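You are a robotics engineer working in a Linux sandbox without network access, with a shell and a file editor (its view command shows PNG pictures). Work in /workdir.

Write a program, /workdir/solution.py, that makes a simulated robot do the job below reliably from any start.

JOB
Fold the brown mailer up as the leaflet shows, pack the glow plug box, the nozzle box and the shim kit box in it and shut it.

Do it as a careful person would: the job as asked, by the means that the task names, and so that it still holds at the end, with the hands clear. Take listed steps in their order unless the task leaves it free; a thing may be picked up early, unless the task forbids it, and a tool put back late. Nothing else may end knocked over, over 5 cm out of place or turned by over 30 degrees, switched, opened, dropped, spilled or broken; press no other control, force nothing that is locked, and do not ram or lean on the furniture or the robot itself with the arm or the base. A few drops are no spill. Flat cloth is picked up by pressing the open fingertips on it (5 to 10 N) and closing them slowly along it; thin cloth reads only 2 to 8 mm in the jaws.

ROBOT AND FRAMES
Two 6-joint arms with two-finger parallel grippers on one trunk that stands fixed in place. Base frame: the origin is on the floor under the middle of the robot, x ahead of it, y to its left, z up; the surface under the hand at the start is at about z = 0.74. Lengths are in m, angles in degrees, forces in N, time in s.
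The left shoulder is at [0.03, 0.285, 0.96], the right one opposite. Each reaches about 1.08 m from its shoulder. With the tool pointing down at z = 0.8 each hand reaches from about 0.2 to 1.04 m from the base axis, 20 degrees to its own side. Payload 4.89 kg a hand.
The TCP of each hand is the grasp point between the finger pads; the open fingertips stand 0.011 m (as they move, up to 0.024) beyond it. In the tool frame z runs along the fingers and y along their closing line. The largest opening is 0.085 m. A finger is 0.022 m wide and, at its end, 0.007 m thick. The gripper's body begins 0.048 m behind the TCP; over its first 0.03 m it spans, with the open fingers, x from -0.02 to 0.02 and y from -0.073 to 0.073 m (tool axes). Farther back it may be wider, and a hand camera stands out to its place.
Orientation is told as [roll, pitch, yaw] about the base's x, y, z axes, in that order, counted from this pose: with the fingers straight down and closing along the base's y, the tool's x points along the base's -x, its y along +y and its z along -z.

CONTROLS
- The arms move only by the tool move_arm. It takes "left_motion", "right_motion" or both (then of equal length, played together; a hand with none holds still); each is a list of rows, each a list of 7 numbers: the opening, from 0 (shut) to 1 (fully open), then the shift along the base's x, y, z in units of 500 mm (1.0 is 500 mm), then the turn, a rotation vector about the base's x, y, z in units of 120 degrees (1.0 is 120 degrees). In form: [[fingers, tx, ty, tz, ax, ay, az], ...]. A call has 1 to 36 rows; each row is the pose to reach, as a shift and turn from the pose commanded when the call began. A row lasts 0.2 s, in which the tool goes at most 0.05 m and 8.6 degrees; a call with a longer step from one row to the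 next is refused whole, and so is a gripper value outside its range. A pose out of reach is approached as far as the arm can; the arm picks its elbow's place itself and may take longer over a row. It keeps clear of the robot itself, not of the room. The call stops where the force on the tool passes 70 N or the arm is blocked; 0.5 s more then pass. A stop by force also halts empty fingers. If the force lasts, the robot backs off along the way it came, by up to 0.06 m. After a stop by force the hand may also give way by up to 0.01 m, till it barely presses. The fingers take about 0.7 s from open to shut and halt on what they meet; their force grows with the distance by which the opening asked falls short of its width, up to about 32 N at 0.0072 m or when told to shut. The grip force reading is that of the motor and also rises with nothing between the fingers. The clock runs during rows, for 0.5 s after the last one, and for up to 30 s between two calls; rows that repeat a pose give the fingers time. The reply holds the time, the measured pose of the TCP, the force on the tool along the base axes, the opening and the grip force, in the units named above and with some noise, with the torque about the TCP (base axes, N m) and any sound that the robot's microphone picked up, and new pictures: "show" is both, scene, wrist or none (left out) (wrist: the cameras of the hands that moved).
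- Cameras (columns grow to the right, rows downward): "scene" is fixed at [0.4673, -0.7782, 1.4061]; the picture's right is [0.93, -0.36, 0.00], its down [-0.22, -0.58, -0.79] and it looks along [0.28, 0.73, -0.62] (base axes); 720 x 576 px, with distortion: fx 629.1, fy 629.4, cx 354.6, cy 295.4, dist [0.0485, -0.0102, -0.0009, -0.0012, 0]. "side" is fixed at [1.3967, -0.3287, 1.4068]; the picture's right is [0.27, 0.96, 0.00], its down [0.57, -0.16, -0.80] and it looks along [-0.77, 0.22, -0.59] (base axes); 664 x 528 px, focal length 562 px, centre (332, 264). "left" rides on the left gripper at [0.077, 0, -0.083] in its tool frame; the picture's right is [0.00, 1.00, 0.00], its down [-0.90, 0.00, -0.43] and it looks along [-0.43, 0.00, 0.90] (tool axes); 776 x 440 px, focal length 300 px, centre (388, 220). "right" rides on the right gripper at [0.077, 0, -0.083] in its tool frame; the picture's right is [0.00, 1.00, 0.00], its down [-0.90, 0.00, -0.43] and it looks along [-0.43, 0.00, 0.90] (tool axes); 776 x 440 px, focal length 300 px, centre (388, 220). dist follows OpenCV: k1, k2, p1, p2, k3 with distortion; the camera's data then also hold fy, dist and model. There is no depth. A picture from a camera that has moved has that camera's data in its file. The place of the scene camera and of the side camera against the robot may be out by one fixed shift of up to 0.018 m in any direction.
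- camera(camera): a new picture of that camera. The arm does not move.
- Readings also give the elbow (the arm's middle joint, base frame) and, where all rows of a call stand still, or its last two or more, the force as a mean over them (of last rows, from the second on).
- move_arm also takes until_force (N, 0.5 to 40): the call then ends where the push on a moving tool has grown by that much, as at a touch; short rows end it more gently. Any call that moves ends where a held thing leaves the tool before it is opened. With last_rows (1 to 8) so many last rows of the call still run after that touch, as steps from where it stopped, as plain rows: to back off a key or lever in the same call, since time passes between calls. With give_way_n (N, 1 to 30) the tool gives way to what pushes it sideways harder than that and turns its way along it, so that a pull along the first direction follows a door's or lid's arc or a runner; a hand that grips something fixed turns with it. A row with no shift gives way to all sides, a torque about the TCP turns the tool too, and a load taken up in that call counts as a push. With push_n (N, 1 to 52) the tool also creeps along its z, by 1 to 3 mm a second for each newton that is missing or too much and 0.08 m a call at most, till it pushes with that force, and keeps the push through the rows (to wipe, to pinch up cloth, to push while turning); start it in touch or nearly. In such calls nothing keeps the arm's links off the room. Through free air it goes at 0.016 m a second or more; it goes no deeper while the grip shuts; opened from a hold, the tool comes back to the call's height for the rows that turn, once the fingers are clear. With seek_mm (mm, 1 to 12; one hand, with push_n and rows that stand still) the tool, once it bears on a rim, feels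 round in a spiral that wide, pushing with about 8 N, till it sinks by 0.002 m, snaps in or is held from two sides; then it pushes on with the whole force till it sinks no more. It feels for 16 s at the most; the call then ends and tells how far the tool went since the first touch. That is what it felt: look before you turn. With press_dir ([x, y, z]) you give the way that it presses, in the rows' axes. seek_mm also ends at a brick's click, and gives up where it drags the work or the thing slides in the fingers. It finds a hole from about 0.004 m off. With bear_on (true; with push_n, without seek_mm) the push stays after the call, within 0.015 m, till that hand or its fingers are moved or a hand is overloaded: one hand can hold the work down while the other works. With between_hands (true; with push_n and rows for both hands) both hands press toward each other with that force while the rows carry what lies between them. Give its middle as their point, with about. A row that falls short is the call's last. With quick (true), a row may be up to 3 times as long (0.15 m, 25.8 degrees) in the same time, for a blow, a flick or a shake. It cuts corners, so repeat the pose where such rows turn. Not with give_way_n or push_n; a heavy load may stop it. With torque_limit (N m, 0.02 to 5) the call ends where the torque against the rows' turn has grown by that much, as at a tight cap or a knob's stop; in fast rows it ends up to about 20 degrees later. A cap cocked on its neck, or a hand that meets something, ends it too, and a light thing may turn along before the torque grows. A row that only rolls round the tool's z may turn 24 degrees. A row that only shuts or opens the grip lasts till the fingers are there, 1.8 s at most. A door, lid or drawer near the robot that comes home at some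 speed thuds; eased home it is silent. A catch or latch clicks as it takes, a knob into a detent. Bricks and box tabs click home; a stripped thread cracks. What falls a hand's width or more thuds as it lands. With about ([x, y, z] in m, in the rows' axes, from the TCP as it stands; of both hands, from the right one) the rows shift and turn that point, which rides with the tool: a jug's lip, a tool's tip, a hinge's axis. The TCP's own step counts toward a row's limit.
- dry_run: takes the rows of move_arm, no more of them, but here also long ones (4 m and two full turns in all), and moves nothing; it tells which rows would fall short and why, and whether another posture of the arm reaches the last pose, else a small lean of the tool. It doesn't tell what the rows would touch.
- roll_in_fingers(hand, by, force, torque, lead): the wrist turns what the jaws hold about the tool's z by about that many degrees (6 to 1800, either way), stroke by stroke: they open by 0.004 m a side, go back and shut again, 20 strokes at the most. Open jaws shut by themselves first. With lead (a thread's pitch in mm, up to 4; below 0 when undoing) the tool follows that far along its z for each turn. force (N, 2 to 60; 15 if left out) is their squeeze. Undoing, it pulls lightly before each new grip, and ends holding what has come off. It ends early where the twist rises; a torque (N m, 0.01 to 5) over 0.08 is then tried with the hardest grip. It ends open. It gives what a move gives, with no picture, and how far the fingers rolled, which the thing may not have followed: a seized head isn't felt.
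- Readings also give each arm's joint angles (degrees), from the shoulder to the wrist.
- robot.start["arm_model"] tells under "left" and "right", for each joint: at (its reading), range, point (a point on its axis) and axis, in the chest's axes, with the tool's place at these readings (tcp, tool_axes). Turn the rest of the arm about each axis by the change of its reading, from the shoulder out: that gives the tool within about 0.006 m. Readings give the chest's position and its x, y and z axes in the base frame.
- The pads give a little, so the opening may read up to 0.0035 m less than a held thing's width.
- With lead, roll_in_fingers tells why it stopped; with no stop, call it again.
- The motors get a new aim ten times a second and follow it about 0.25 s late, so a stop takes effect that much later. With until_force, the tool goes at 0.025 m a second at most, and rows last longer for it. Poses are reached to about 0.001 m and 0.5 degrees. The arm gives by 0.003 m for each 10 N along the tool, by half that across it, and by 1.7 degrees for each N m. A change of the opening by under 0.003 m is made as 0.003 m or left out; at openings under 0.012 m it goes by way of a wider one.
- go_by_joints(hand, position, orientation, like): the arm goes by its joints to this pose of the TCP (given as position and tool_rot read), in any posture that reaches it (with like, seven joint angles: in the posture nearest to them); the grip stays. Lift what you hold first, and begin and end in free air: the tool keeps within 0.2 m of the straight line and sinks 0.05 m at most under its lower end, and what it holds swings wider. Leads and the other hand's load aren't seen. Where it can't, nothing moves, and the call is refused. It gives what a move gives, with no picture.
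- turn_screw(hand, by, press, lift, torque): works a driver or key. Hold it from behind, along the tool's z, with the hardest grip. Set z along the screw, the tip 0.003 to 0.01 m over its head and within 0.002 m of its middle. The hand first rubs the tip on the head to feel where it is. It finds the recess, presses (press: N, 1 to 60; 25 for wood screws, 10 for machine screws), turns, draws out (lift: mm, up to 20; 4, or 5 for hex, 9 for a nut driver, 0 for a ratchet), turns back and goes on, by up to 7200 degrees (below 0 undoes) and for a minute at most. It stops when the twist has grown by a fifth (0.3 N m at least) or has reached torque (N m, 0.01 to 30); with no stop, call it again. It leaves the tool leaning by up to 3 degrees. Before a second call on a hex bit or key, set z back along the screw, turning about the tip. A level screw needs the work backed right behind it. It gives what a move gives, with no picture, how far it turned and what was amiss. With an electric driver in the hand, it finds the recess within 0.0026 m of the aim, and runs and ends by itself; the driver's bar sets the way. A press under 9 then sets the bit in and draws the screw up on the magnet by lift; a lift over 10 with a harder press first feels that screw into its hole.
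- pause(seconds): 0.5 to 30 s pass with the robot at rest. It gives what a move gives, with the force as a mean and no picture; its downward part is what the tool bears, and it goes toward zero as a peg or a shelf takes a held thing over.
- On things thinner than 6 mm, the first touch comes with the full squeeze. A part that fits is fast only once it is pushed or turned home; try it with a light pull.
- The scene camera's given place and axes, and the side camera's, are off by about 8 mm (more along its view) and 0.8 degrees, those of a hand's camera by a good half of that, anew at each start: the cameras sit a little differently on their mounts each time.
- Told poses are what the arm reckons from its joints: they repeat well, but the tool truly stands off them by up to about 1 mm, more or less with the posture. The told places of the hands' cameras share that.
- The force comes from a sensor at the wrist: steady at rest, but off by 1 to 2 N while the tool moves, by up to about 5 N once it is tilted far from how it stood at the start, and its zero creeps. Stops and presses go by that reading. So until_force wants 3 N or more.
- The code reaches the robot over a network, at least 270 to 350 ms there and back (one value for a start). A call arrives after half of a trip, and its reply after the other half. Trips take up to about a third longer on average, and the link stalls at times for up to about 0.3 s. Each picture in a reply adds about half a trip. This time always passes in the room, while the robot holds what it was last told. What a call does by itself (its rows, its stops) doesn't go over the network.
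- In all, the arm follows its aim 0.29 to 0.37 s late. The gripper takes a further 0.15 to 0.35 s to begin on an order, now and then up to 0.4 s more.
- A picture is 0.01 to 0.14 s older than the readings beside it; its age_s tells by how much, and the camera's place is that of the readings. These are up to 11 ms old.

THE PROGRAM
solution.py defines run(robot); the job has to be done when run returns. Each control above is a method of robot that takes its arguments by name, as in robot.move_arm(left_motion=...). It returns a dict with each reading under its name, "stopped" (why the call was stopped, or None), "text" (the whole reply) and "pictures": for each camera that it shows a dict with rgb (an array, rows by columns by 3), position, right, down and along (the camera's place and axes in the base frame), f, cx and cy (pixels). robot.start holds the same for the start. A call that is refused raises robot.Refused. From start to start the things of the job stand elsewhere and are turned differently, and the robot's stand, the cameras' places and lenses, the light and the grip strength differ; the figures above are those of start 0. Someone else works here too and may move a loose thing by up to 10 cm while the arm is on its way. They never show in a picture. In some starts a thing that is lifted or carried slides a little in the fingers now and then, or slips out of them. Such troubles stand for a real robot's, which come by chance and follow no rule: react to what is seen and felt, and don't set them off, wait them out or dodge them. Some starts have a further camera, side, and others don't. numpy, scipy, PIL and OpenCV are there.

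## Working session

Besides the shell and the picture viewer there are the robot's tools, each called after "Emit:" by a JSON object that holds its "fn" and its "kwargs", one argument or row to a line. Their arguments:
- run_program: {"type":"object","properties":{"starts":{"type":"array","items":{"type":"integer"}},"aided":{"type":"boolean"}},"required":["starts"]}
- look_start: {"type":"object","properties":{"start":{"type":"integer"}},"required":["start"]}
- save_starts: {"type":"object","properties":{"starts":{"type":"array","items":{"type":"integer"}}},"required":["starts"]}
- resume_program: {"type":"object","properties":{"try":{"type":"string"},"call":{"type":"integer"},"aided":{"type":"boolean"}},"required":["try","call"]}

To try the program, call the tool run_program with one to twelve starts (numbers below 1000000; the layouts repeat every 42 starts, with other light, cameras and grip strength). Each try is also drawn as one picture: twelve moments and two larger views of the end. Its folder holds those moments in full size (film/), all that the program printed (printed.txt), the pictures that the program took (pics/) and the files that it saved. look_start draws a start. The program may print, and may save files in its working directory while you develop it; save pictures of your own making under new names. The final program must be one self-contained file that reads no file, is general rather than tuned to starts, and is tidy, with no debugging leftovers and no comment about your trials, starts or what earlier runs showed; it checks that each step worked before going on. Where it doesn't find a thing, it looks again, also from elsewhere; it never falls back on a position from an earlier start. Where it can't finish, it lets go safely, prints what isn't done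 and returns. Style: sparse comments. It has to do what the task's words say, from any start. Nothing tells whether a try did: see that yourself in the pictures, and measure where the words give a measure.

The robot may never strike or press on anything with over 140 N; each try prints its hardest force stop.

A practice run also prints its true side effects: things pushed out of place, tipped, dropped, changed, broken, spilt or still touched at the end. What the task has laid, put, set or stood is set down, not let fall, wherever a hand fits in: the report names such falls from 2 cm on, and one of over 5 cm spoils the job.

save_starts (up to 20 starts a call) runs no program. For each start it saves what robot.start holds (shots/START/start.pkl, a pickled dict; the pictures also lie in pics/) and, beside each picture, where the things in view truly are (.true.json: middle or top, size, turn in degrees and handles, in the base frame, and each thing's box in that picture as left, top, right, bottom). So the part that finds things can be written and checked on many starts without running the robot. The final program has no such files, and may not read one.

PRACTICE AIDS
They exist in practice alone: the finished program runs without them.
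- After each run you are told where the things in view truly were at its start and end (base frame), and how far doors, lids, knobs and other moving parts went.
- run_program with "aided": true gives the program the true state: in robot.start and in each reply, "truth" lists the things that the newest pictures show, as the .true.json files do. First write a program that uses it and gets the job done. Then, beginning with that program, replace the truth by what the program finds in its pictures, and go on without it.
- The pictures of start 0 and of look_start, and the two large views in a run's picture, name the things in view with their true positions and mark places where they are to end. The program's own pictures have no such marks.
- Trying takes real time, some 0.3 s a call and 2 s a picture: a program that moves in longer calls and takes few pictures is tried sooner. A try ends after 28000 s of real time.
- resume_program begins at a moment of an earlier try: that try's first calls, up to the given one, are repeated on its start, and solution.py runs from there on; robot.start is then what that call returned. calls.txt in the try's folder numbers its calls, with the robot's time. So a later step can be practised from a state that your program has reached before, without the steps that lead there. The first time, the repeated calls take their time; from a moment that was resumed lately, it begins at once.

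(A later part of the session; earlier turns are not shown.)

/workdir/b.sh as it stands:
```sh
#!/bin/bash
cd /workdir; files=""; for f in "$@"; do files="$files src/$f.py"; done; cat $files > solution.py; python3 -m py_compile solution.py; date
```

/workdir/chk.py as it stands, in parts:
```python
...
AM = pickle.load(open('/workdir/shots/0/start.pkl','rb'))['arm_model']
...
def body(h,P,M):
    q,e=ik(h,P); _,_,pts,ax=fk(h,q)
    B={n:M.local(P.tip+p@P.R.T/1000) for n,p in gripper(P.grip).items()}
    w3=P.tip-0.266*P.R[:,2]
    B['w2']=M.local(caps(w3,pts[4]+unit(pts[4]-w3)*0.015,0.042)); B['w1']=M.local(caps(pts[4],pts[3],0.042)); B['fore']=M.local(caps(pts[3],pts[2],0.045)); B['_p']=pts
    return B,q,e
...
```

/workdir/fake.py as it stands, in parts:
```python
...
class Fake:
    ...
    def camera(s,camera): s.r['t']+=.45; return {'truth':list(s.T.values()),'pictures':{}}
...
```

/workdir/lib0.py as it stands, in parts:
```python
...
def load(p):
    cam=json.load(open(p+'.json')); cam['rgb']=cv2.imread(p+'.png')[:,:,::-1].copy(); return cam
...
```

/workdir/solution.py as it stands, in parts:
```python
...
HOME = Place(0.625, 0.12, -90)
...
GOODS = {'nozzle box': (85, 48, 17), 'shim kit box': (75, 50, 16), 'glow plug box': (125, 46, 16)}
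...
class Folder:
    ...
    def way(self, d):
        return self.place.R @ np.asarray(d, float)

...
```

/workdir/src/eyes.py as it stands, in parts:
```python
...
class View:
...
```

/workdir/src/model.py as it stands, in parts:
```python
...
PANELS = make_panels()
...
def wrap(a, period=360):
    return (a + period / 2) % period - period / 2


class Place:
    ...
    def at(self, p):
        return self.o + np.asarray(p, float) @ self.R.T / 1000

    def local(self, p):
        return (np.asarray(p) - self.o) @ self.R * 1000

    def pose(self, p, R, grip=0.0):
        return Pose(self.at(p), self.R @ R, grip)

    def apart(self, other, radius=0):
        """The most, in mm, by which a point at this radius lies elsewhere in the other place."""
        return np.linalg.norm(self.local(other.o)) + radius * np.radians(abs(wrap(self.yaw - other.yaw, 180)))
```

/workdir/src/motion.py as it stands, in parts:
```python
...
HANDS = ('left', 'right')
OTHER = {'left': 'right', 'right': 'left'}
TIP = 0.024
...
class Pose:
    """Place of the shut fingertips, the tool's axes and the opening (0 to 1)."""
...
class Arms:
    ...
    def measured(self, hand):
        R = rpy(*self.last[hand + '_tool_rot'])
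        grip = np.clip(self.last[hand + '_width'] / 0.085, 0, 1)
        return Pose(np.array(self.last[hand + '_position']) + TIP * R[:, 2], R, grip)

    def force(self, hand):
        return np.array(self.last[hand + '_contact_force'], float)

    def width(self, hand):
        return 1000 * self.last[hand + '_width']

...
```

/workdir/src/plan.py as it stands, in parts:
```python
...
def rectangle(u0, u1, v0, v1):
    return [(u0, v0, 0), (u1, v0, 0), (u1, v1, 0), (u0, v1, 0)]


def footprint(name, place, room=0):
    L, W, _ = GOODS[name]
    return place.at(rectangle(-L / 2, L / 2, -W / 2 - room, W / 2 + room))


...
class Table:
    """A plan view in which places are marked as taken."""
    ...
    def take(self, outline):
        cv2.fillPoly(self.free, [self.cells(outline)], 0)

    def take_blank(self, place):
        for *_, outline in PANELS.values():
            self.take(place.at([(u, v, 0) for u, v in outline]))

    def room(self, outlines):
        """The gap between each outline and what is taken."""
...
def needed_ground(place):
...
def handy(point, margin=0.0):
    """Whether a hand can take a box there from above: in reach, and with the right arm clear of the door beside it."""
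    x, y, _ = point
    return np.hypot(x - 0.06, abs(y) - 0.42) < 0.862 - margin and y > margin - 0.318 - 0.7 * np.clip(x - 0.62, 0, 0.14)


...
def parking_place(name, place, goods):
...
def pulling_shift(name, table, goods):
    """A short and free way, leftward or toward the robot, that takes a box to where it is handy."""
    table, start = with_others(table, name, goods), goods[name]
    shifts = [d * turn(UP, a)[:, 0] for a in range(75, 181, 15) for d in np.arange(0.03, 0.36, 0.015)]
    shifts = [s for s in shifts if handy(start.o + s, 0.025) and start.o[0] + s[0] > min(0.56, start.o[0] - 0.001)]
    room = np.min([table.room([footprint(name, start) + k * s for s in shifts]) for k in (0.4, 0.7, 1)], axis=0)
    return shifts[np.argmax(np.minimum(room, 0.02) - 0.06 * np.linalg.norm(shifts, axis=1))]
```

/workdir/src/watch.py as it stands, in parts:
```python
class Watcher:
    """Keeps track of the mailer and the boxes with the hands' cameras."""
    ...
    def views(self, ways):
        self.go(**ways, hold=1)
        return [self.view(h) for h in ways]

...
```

```bash
cd /workdir && cat > src/dbg.py <<'E'


import json, sys, time, traceback
np.set_printoptions(precision=1, suppress=True, linewidth=200)
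LENIENT = True
TN = {'front': 'front wall', 'back': 'back wall', 'lid': 'lid', 'flap': 'tuck flap'}
for _s in HANDS:
    for _k, _v in {'front ear': 'front ear', 'back ear': 'back ear', 'outer': 'outer wall', 'top': 'wall top', 'inner': 'inner wall', 'wing': 'lid wing'}.items():
        TN[_s + ' ' + _k] = _s + ' ' + _v
NOW = {'t': 0, 'n': 0, 'job': None}


def log(*a, file='log.txt'):
    with open(file, 'a') as f:
        _print('%4.0f' % NOW['t'], *a, file=f)


_print = print


def print(*a):
    _print('%.0f s:' % NOW['t'], *a)
    log('PRINT', *a)


def short(n):
    return n[0].upper() + ''.join(w[0] for w in n.split()[1:]) if ' ' in n else n


def callers():
    skip = ('move', 'play', '_w_play', 'fly', '<lambda>', '<listcomp>', '<genexpr>', 'run', 'attempt', 'insist', 'views', 'view', '_w_view', 'callers', '_w_look', '<module>')
    return '/'.join([f.name for f in traceback.extract_stack() if f.name not in skip and f.name in NAMES][-3:])


def truth_of(views):
    return {t['name']: t for v in views for t in (getattr(v, 'truth', None) or [])}


def tang(T):
    return {k: T['brown mailer ' + v]['now'] for k, v in TN.items() if 'brown mailer ' + v in T}


def tplace(T):
    m = T['brown mailer']
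    yaw, est = m['yaw'], []
    for a, b in (('left outer wall', 'right outer wall'), ('left front ear', 'right front ear'), ('left back ear', 'right back ear')):
        if 'brown mailer ' + a in T and 'brown mailer ' + b in T:
            d = np.array(T['brown mailer ' + b]['pivot']) - T['brown mailer ' + a]['pivot']
            est.append(np.degrees(np.arctan2(d[1], d[0])))
    if est:
        yaw += np.clip(np.mean([wrap(e - yaw) for e in est]), -0.5, 0.5)
    return Place(m['centre'][0], m['centre'][1], yaw)


def diff(a, b, period=360):
    return np.r_[b.local(a.o)[:2], wrap(a.yaw - b.yaw, period)]


def show(p):
    return '(%.0f,%.0f,%.1f)' % (p.o[0] * 1000, p.o[1] * 1000, p.yaw)


def _wrap(owner, name):
    def deco(f):
        old = getattr(owner, name) if owner else globals()[name]
        new = lambda *a, **k: f(old, *a, **k)
        setattr(owner, name, new) if owner else globals().__setitem__(name, new)
    return deco


@_wrap(Arms, 'play')
def _w_play(old, A, rows, options):
    stop = old(A, rows, options)
    r = A.last
    NOW['t'], NOW['n'] = r['t'], NOW['n'] + 1
    M = NOW['job'].place if NOW['job'] else HOME
    s = '#%d %s' % (NOW['n'], callers())
    for h in HANDS:
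        if h in rows[0] or np.linalg.norm(A.force(h)) > 4:
            s += ' %s%s F%s w%.1f' % (h[0].upper() if h in rows[0] else h[0], M.local(A.measured(h).tip), M.R.T @ A.force(h), A.width(h))
    extra = [l for l in r['text'].split('\n') if not l.startswith(('t:', 'left_', 'right_', 'chest', 'stopped', 'left joints', 'right joints')) and l.strip()]
    if stop:
        s += ' STOP:' + stop[:90]
    if extra:
        s += ' ' + ' / '.join(extra)[:160]
    log(s, file='moves.txt')
    if stop and 'left the tool' not in stop or r.get('heard') or 'leant' in r['text']:
        log(s)
    return stop


@_wrap(Watcher, '__init__')
def _w_init(old, W, robot):
    old(W, robot)
    NOW['job'] = W


def _w_view(W, hand):
    reply = W.arms.robot.camera(camera=hand)
    NOW['n'] += 1
    picture = reply['pictures'][hand]
    v = View(picture, W.cameras[hand], W.arms.measured(hand), W.arms.measured(OTHER[hand]))
    v.truth, v.n = reply.get('truth'), NOW['n']
    with open('views.jsonl', 'a') as f:
        f.write(json.dumps({'n': v.n, 'tag': callers(), 'hand': hand, 't': NOW['t'], 'truth': v.truth, 'position': np.array(picture['position']).tolist(),
                            'hands': {h: (W.arms.measured(h).tip.tolist(), W.arms.measured(h).R.tolist(), W.arms.measured(h).grip) for h in HANDS},
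                            'cast': v.camera.cast.tolist(), 'mount': v.camera.mount.tolist(), 'place': [*W.place.o[:2], W.place.yaw],
                            'angles': {k: float(a) for k, a in W.angles.items()}, 'unsure': W.unsure,
                            'goods': {k: [*p.o[:2], p.yaw, p.o[2]] for k, p in W.goods.items()}}) + '\n')
    return v


Watcher.view = _w_view


@_wrap(None, 'read_mailer')
def _w_read(old, views, place, angles, unsure):
    p, ang, share = old(views, place, angles, unsure)
    T = truth_of(views)
    TA = tang(T)
    s = 'LOOK v%d %s %s %.2f' % (views[0].n, callers(), show(p), share)
    if 'brown mailer' in T:
        s += ' err%s' % diff(p, tplace(T))
    names = [n for n in PANELS if n in unsure or n in TA and abs(TA[n] - ang[n]) > 8 or n.endswith(('top', 'inner')) and n.split()[0] + ' outer' in unsure]
    s += ' ' + ' '.join('%s=%.1f' % (short(n), ang[n]) + ('/%.1f' % TA[n] if n in TA else '') for n in names)
    if LENIENT and 'brown mailer' in T and (p.apart(tplace(T), 100) > 7 or share < 0.42 or any(abs(TA[n] - ang[n]) > 9 for n in unsure if n in TA)):
        s += ' VISION MISS'
        p, ang, share = tplace(T), {**ang, **TA}, 0.9
    log(s)
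    return p, ang, share


@_wrap(None, 'search_box')
def _w_search_box(old, *a):
    place, NOW['score'] = old(*a)
    NOW['share'] = []
    return place, NOW['score']


@_wrap(None, 'fit_box')
def _w_fit_box(old, *a, **k):
    place, share = old(*a, **k)
    NOW.setdefault('share', []).append(share)
    return place, share


@_wrap(None, 'find_box')
def _w_find_box(old, views, name, around, reach, *a):
    p = old(views, name, around, reach, *a)
    T = truth_of(views)
    s = 'BOX v%d %s %s %s %.2f+%.2f' % (views[0].n, callers(), name[:4], show(p) if p else None, NOW['score'], max(NOW['share']))
    if name in T:
        t = Place(*T[name]['centre'][:2], T[name]['yaw'], around[2])
        there = np.all(np.abs(t.o - around)[:2] < reach) and abs(T[name]['centre'][2] - GOODS[name][2] / 2000 - around[2]) < 0.005
        s += ' err%s' % diff(p, t, 180) if p else ' true%s z%.3f tilt %s' % (show(t), T[name]['centre'][2], T[name].get('tilt'))
        if LENIENT and (there != bool(p) or p and p.apart(t, 40) > (20 if reach[0] > 0.2 else 12)):
            s += ' VISION MISS'
            p = t if there else None
    if reach[0] < 0.2 or 'MISS' in s or p is None or name not in NOW['job'].goods or p.apart(NOW['job'].goods[name]) > 12:
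        log(s)
    return p


@_wrap(None, 'find_blank')
def _w_find_blank(old, views):
    p = old(views)
    T = truth_of(views)
    log('BLANK v%d' % views[0].n, show(p) if p else None, '%.2f' % NOW['fit'], 'err%s' % diff(p, tplace(T)) if p and 'brown mailer' in T else '')
    return p


@_wrap(None, 'fit_mailer')
def _w_fit_mailer(old, views, *a, **k):
    r = old(views, *a, **k)
    NOW['fit'] = r[2]
    if len(views) > 4:
        T = truth_of(views)
        log('CALIBRATED', show(r[0]), '%.2f' % r[2], 'err%s' % diff(r[0], tplace(T)) if 'brown mailer' in T else '')
    return r


NAMES = {n for c in (Watcher, Folder, Packer, Job) for n in vars(c)}
E
cat > t4.py <<'E'
# kinematic dry run: python3 t4.py start ["code"]
from chk import *
import fake, sys
g={}; exec(''.join(open('src/%s.py'%f).read() for f in 'motion model plan eyes watch fold job'.split()),g)
rb=fake.Fake(int(sys.argv[1]))
marks=[]
import traceback
P=g['Place']; T=rb.T
W={'place':P(*T['brown mailer']['centre'][:2],T['brown mailer']['yaw']),'goods':{k:P(*T[k]['centre'][:2],T[k]['yaw']) for k in g['GOODS']}}
g['Watcher'].view=lambda s,h:None
g['find_blank']=lambda v:W['place']
g['find_box']=lambda v,name,around,reach,*a:W['goods'][name] if abs(W['goods'][name].o[2]-around[2])<.002 else None
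g['fit_mailer']=lambda v,p,a,*b,**k:(p,a,1)
g['read_mailer']=lambda v,p,a,u:(p,a,1)
def after(c,n,f):
    old=getattr(g[c],n); setattr(g[c],n,lambda s,*a,**k:(lambda r,x:r if x is None else x)(old(s,*a,**k),f(s,*a)))
after('Folder','pry_front',lambda s:True)
after('Folder','drag',lambda s,way:W.update(place=way[-1]))
after('Folder','roll_side',lambda s,side:s.latched.add(side))
g['Arms'].width=lambda s,h:(lambda fn:3 if 'pinch' in fn else g['GOODS'][JOB[0].load[1]][1] if 'holds' in fn else 3 if JOB[0].holder==h and s.aim[h].tip[2]>.765 and s.aim[h].grip==0 and 'let_go' in fn else 1000*s.last[h+'_width'])([f.name for f in traceback.extract_stack()])
JOB=[]; after('Watcher','__init__',lambda s,r:JOB.append(s))
old_sd=g['Packer'].set_down
def sd(s,pose):
    name=s.load[1]; old_sd(s,pose); x=pose.R[:,0]; W['goods'][name]=P(*pose.tip[:2],np.degrees(np.arctan2(x[1],x[0])),pose.tip[2]-.002); print('   set',name,W['goods'][name].o.round(3).tolist())
g['Packer'].set_down=sd
old_ps=g['pulling_shift']
def ps(name,*a):
    d=old_ps(name,*a); q=W['goods'][name]; W['goods'][name]=P(*(q.o+d)[:2],q.yaw); print('   pull',name,q.o.round(3).tolist(),d.round(3).tolist()); return d
g['pulling_shift']=ps
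old_play=g['Arms'].play
def play(s,*a):
    r=old_play(s,*a); marks.append((rb.n,'/'.join([f.name for f in traceback.extract_stack() if f.name not in ('move','play','fly','<lambda>','<module>','run','attempt','insist','views')][-3:]))); return r
g['Arms'].play=play
if len(sys.argv)>2:
    g['F']=g['Job'](rb); g['W']=W; exec(sys.argv[2],g)
else: g['run'](rb)
print('time',rb.r['t'],'calls',rb.n)
pickle.dump((rb.trace,marks),open('trace.pkl','wb'))
M=g['HOME']
cur={}; last=None
from itertools import groupby
for n,rows in groupby(rb.trace,key=lambda t:t[0]):
    rows=list(rows); K=max(r[1] for r in rows); msgs=[]
    for k in sorted({*range(3,K,4),K}):
        for r in rows:
            if r[1]==k:
                Q=Pose(r[3]+TIP*r[4][:,2],r[4],r[5]); cur[r[2]]=(Q,)+body(r[2],Q,M)
        msg=''
        for h in {r[2] for r in rows}:
            Q,B,q,e=cur[h]
            if e>1: msg+=f' {h} IK{e:.0f}'
            msg+=''.join(f' {h} LIM{j}:{a:.0f}' for j,a in zip(J,q) if not AM[h]['range'][j][0]+6<a<AM[h]['range'][j][1]-6)
            if h=='right' and B['_p'][3][1]<-0.465: msg+=' w1(%.2f,%.2f,%.2f)'%tuple(B['_p'][3])
            for nme,X in B.items():
                if nme not in('_p','pad','backing') and X[:,2].min()<8: msg+=f' {h} {nme}/table {X[:,2].min():.0f}'
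        if len(cur)==2:
            L=np.vstack([X for nme,X in cur['left'][1].items() if nme!='_p'])[::2]; Rr=np.vstack([X for nme,X in cur['right'][1].items() if nme!='_p'])[::2]
            d=cKDTree(L).query(Rr,distance_upper_bound=30)[0].min()
            if d<22: msg+=f' arms {d:.0f}'
        if msg: msgs.append(f'{k}:{msg}')
    if msgs: print(n,dict(marks).get(n),' '.join(msgs)[:150])
E
./b.sh motion model plan eyes watch fold job dbg; time python3 t4.py 34
```

```text
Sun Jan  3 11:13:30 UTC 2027
   set glow plug box [0.77, 0.41, 0.74]
   pull shim kit box [0.702, -0.377, 0.74] [0.008, 0.029, 0.0]
   set shim kit box [0.629, 0.119, 0.743]
   pull nozzle box [0.54, -0.407, 0.74] [0.031, 0.116, 0.0]
   set nozzle box [0.629, 0.119, 0.759]
   set glow plug box [0.615, 0.119, 0.776]
The mailer is folded, packed and shut.
time 888.9999999999947 calls 338
218 fill/pack/grasp 10: w1(0.57,-0.49,1.07)
219 fill/pack/grasp 2: w1(0.57,-0.49,1.02)
220 fill/pack/grasp 3: w1(0.57,-0.49,1.01) 5: w1(0.57,-0.49,1.00)
221 fill/pack/grasp 3: w1(0.57,-0.49,1.00) 6: w1(0.57,-0.49,1.00)
222 pack/grasp/carry 2: w1(0.57,-0.49,1.03)
real	0m25.848s
user	0m25.804s
sys	0m0.089s
```

```bash
cd /workdir && cat > t5.py <<'E'
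import json,numpy as np
exec(''.join(open('src/%s.py'%f).read() for f in 'motion model plan'.split()))
A=json.load(open('all_truth.json'))
for k in range(42):
    T=A[str(k)]; m=Place(*T['brown mailer']['centre'][:2],T['brown mailer']['yaw']); G={n:Place(*T[n]['centre'][:2],T[n]['yaw']) for n in GOODS}
    s=''
    for _ in range(6):
        gr=needed_ground(m); w=[n for n,p in G.items() if gr.room([footprint(n,p)])[0]<.009]
        if not w: break
        n=w[0]
        if handy(G[n].o):
            G[n]=parking_place(n,m,G); s+=' park %s(%.2f,%.2f,%d) r%.0f'%(n[0],*G[n].o[:2],G[n].yaw,1000*gr.room([footprint(n,G[n])])[0])
        else:
            t=Table(); t.take_blank(m); d=pulling_shift(n,t,G); G[n]=Place(*(G[n].o+d)[:2],G[n].yaw); s+=' PULL %s%s r%.0f'%(n[0],d[:2].round(2),1000*t.room([footprint(n,G[n])])[0])
    for n in sorted(GOODS,key=lambda n:(GOODS[n][0]>100,abs(G[n].o[1]))):
        if not handy(G[n].o):
            t=Table(); t.take(HOME.at(rectangle(-200,200,-100,130))); d=pulling_shift(n,t,G); s+=' | pull %s%s->%s'%(n[0],G[n].o[:2].round(2),(G[n].o+d)[:2].round(2))
        del G[n]
    print(k,s)
E
python3 t5.py; (python3 t4.py 41 > /tmp/a41 & python3 t4.py 13 > /tmp/a13; wait; cat /tmp/a41 /tmp/a13)
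```

```text
0  park g(0.76,0.41,0) r28
1  park g(0.77,0.43,0) r28 | pull n[ 0.7  -0.38]->[ 0.71 -0.35]
2  park g(0.77,0.41,0) r28
3  park g(0.77,0.41,0) r28
4  park n(0.57,-0.28,0) r40 park g(0.75,0.44,0) r25
5  park g(0.77,0.44,0) r26 | pull n[ 0.67 -0.5 ]->[ 0.71 -0.35]
6  park n(0.72,-0.19,90) r28 park g(0.78,0.44,0) r18
7  park g(0.77,0.44,0) r26
8  park g(0.77,0.41,0) r28
9  park g(0.77,0.44,0) r26 | pull n[ 0.58 -0.37]->[ 0.61 -0.29]
10  park g(0.77,0.41,0) r28
11  park g(0.76,0.41,0) r28 | pull n[ 0.56 -0.34]->[ 0.57 -0.29]
12  park g(0.76,0.41,0) r28 | pull n[ 0.59 -0.39]->[ 0.62 -0.29]
13  PULL g[-0.08  0.04] r20 park g(0.77,0.44,0) r30 | pull s[ 0.65 -0.45]->[ 0.68 -0.33]
14  park g(0.75,0.43,0) r28 | pull s[ 0.54 -0.32]->[ 0.54 -0.29] | pull n[ 0.7 -0.4]->[ 0.71 -0.35]
15  park n(0.64,-0.32,90) r28 park g(0.75,0.43,0) r28
16  park s(0.64,-0.28,0) r40 park g(0.76,0.41,0) r28
17  park g(0.75,0.44,0) r28 | pull n[ 0.59 -0.36]->[ 0.61 -0.29]
18  park n(0.57,-0.28,0) r39 park g(0.80,0.44,90) r32 | pull s[ 0.56 -0.4 ]->[ 0.59 -0.28]
19  park g(0.81,0.44,90) r23 | pull n[ 0.6  -0.33]->[ 0.61 -0.29]
20  park s(0.57,-0.28,0) r40 park g(0.77,0.44,0) r26
21  park g(0.76,0.44,0) r35 | pull n[ 0.65 -0.41]->[ 0.68 -0.33]
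22  park n(0.65,-0.32,0) r36 park s(0.72,-0.20,90) r29 park g(0.77,0.41,0) r28
23  park g(0.75,0.44,0) r28 | pull n[ 0.7 -0.5]->[ 0.73 -0.37]
24  park g(0.80,0.44,90) r32 | pull n[ 0.61 -0.45]->[ 0.65 -0.31]
25  park g(0.78,0.44,0) r18
26  park g(0.77,0.44,0) r26 | pull n[ 0.5  -0.41]->[ 0.54 -0.28]
27  park g(0.78,0.44,0) r18 | pull s[ 0.49 -0.33]->[ 0.5  -0.28] | pull n[ 0.64 -0.47]->[ 0.68 -0.32]
28  park g(0.77,0.41,0) r28 | pull n[ 0.62 -0.35]->[ 0.63 -0.29]
29  park g(0.76,0.41,0) r28 | pull n[ 0.55 -0.33]->[ 0.57 -0.29]
30 
31  park g(0.77,0.41,0) r28 | pull n[ 0.58 -0.37]->[ 0.61 -0.29]
32  park g(0.75,0.43,0) r28 | pull n[ 0.66 -0.38]->[ 0.68 -0.33]
33  park g(0.77,0.43,0) r28 | pull s[ 0.62 -0.4 ]->[ 0.65 -0.3 ]
34  park g(0.77,0.41,0) r28 | pull s[ 0.7  -0.38]->[ 0.71 -0.35] | pull n[ 0.54 -0.41]->[ 0.57 -0.29]
35  park g(0.77,0.41,0) r28
36  park g(0.77,0.44,0) r26 | pull n[ 0.59 -0.36]->[ 0.61 -0.29]
37  park g(0.74,0.44,90) r32 | pull s[ 0.59 -0.32]->[ 0.6  -0.29] | pull n[ 0.67 -0.43]->[ 0.7  -0.33]
38  park g(0.77,0.41,0) r28
39  PULL g[-0.03  0.03] r215 park g(0.80,0.44,90) r32 | pull s[ 0.72 -0.42]->[ 0.74 -0.36] | pull n[ 0.59 -0.42]->[ 0.62 -0.29]
40  park n(0.68,-0.35,0) r36 park g(0.77,0.44,0) r26
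41  park g(0.75,0.44,0) r28 | pull s[ 0.58 -0.34]->[ 0.6  -0.29] | pull n[ 0.65 -0.53]->[ 0.7  -0.34]
   set glow plug box [0.75, 0.44, 0.74]
   pull shim kit box [0.581, -0.343, 0.74] [0.016, 0.058, 0.0]
   set shim kit box [0.629, 0.119, 0.743]
   pull nozzle box [0.651, -0.527, 0.74] [0.05, 0.188, 0.0]
   set nozzle box [0.629, 0.119, 0.759]
   set glow plug box [0.615, 0.119, 0.776]
The mailer is folded, packed and shut.
time 911.0999999999943 calls 347
253 fill/pack/grasp 11: w1(0.57,-0.48,1.07)
254 fill/pack/grasp 2: w1(0.57,-0.48,1.03)
255 fill/pack/grasp 3: w1(0.57,-0.48,1.01) 5: w1(0.57,-0.48,1.00)
256 fill/pack/grasp 3: w1(0.57,-0.48,1.00) 6: w1(0.57,-0.48,1.00)
257 pack/grasp/carry 2: w1(0.57,-0.48,1.03)
   pull glow plug box [0.936, 0.127, 0.74] [-0.078, 0.045, 0.0]
   set glow plug box [0.77, 0.44, 0.74]
   set nozzle box [0.628, 0.132, 0.743]
   pull shim kit box [0.651, -0.45, 0.74] [0.031, 0.116, 0.0]
   set shim kit box [0.628, 0.132, 0.76]
   set glow plug box [0.614, 0.131, 0.776]
The mailer is folded, packed and shut.
time 868.3999999999947 calls 330
210 fill/pack/grasp 11: w1(0.67,-0.47,1.06)
211 fill/pack/grasp 2: w1(0.67,-0.47,1.02)
212 fill/pack/grasp 3: w1(0.67,-0.47,1.00) 5: w1(0.67,-0.47,0.99)
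213 fill/pack/grasp 3: w1(0.67,-0.47,0.99) 6: w1(0.67,-0.47,0.99)
214 pack/grasp/carry 2: w1(0.67,-0.47,1.03)
```

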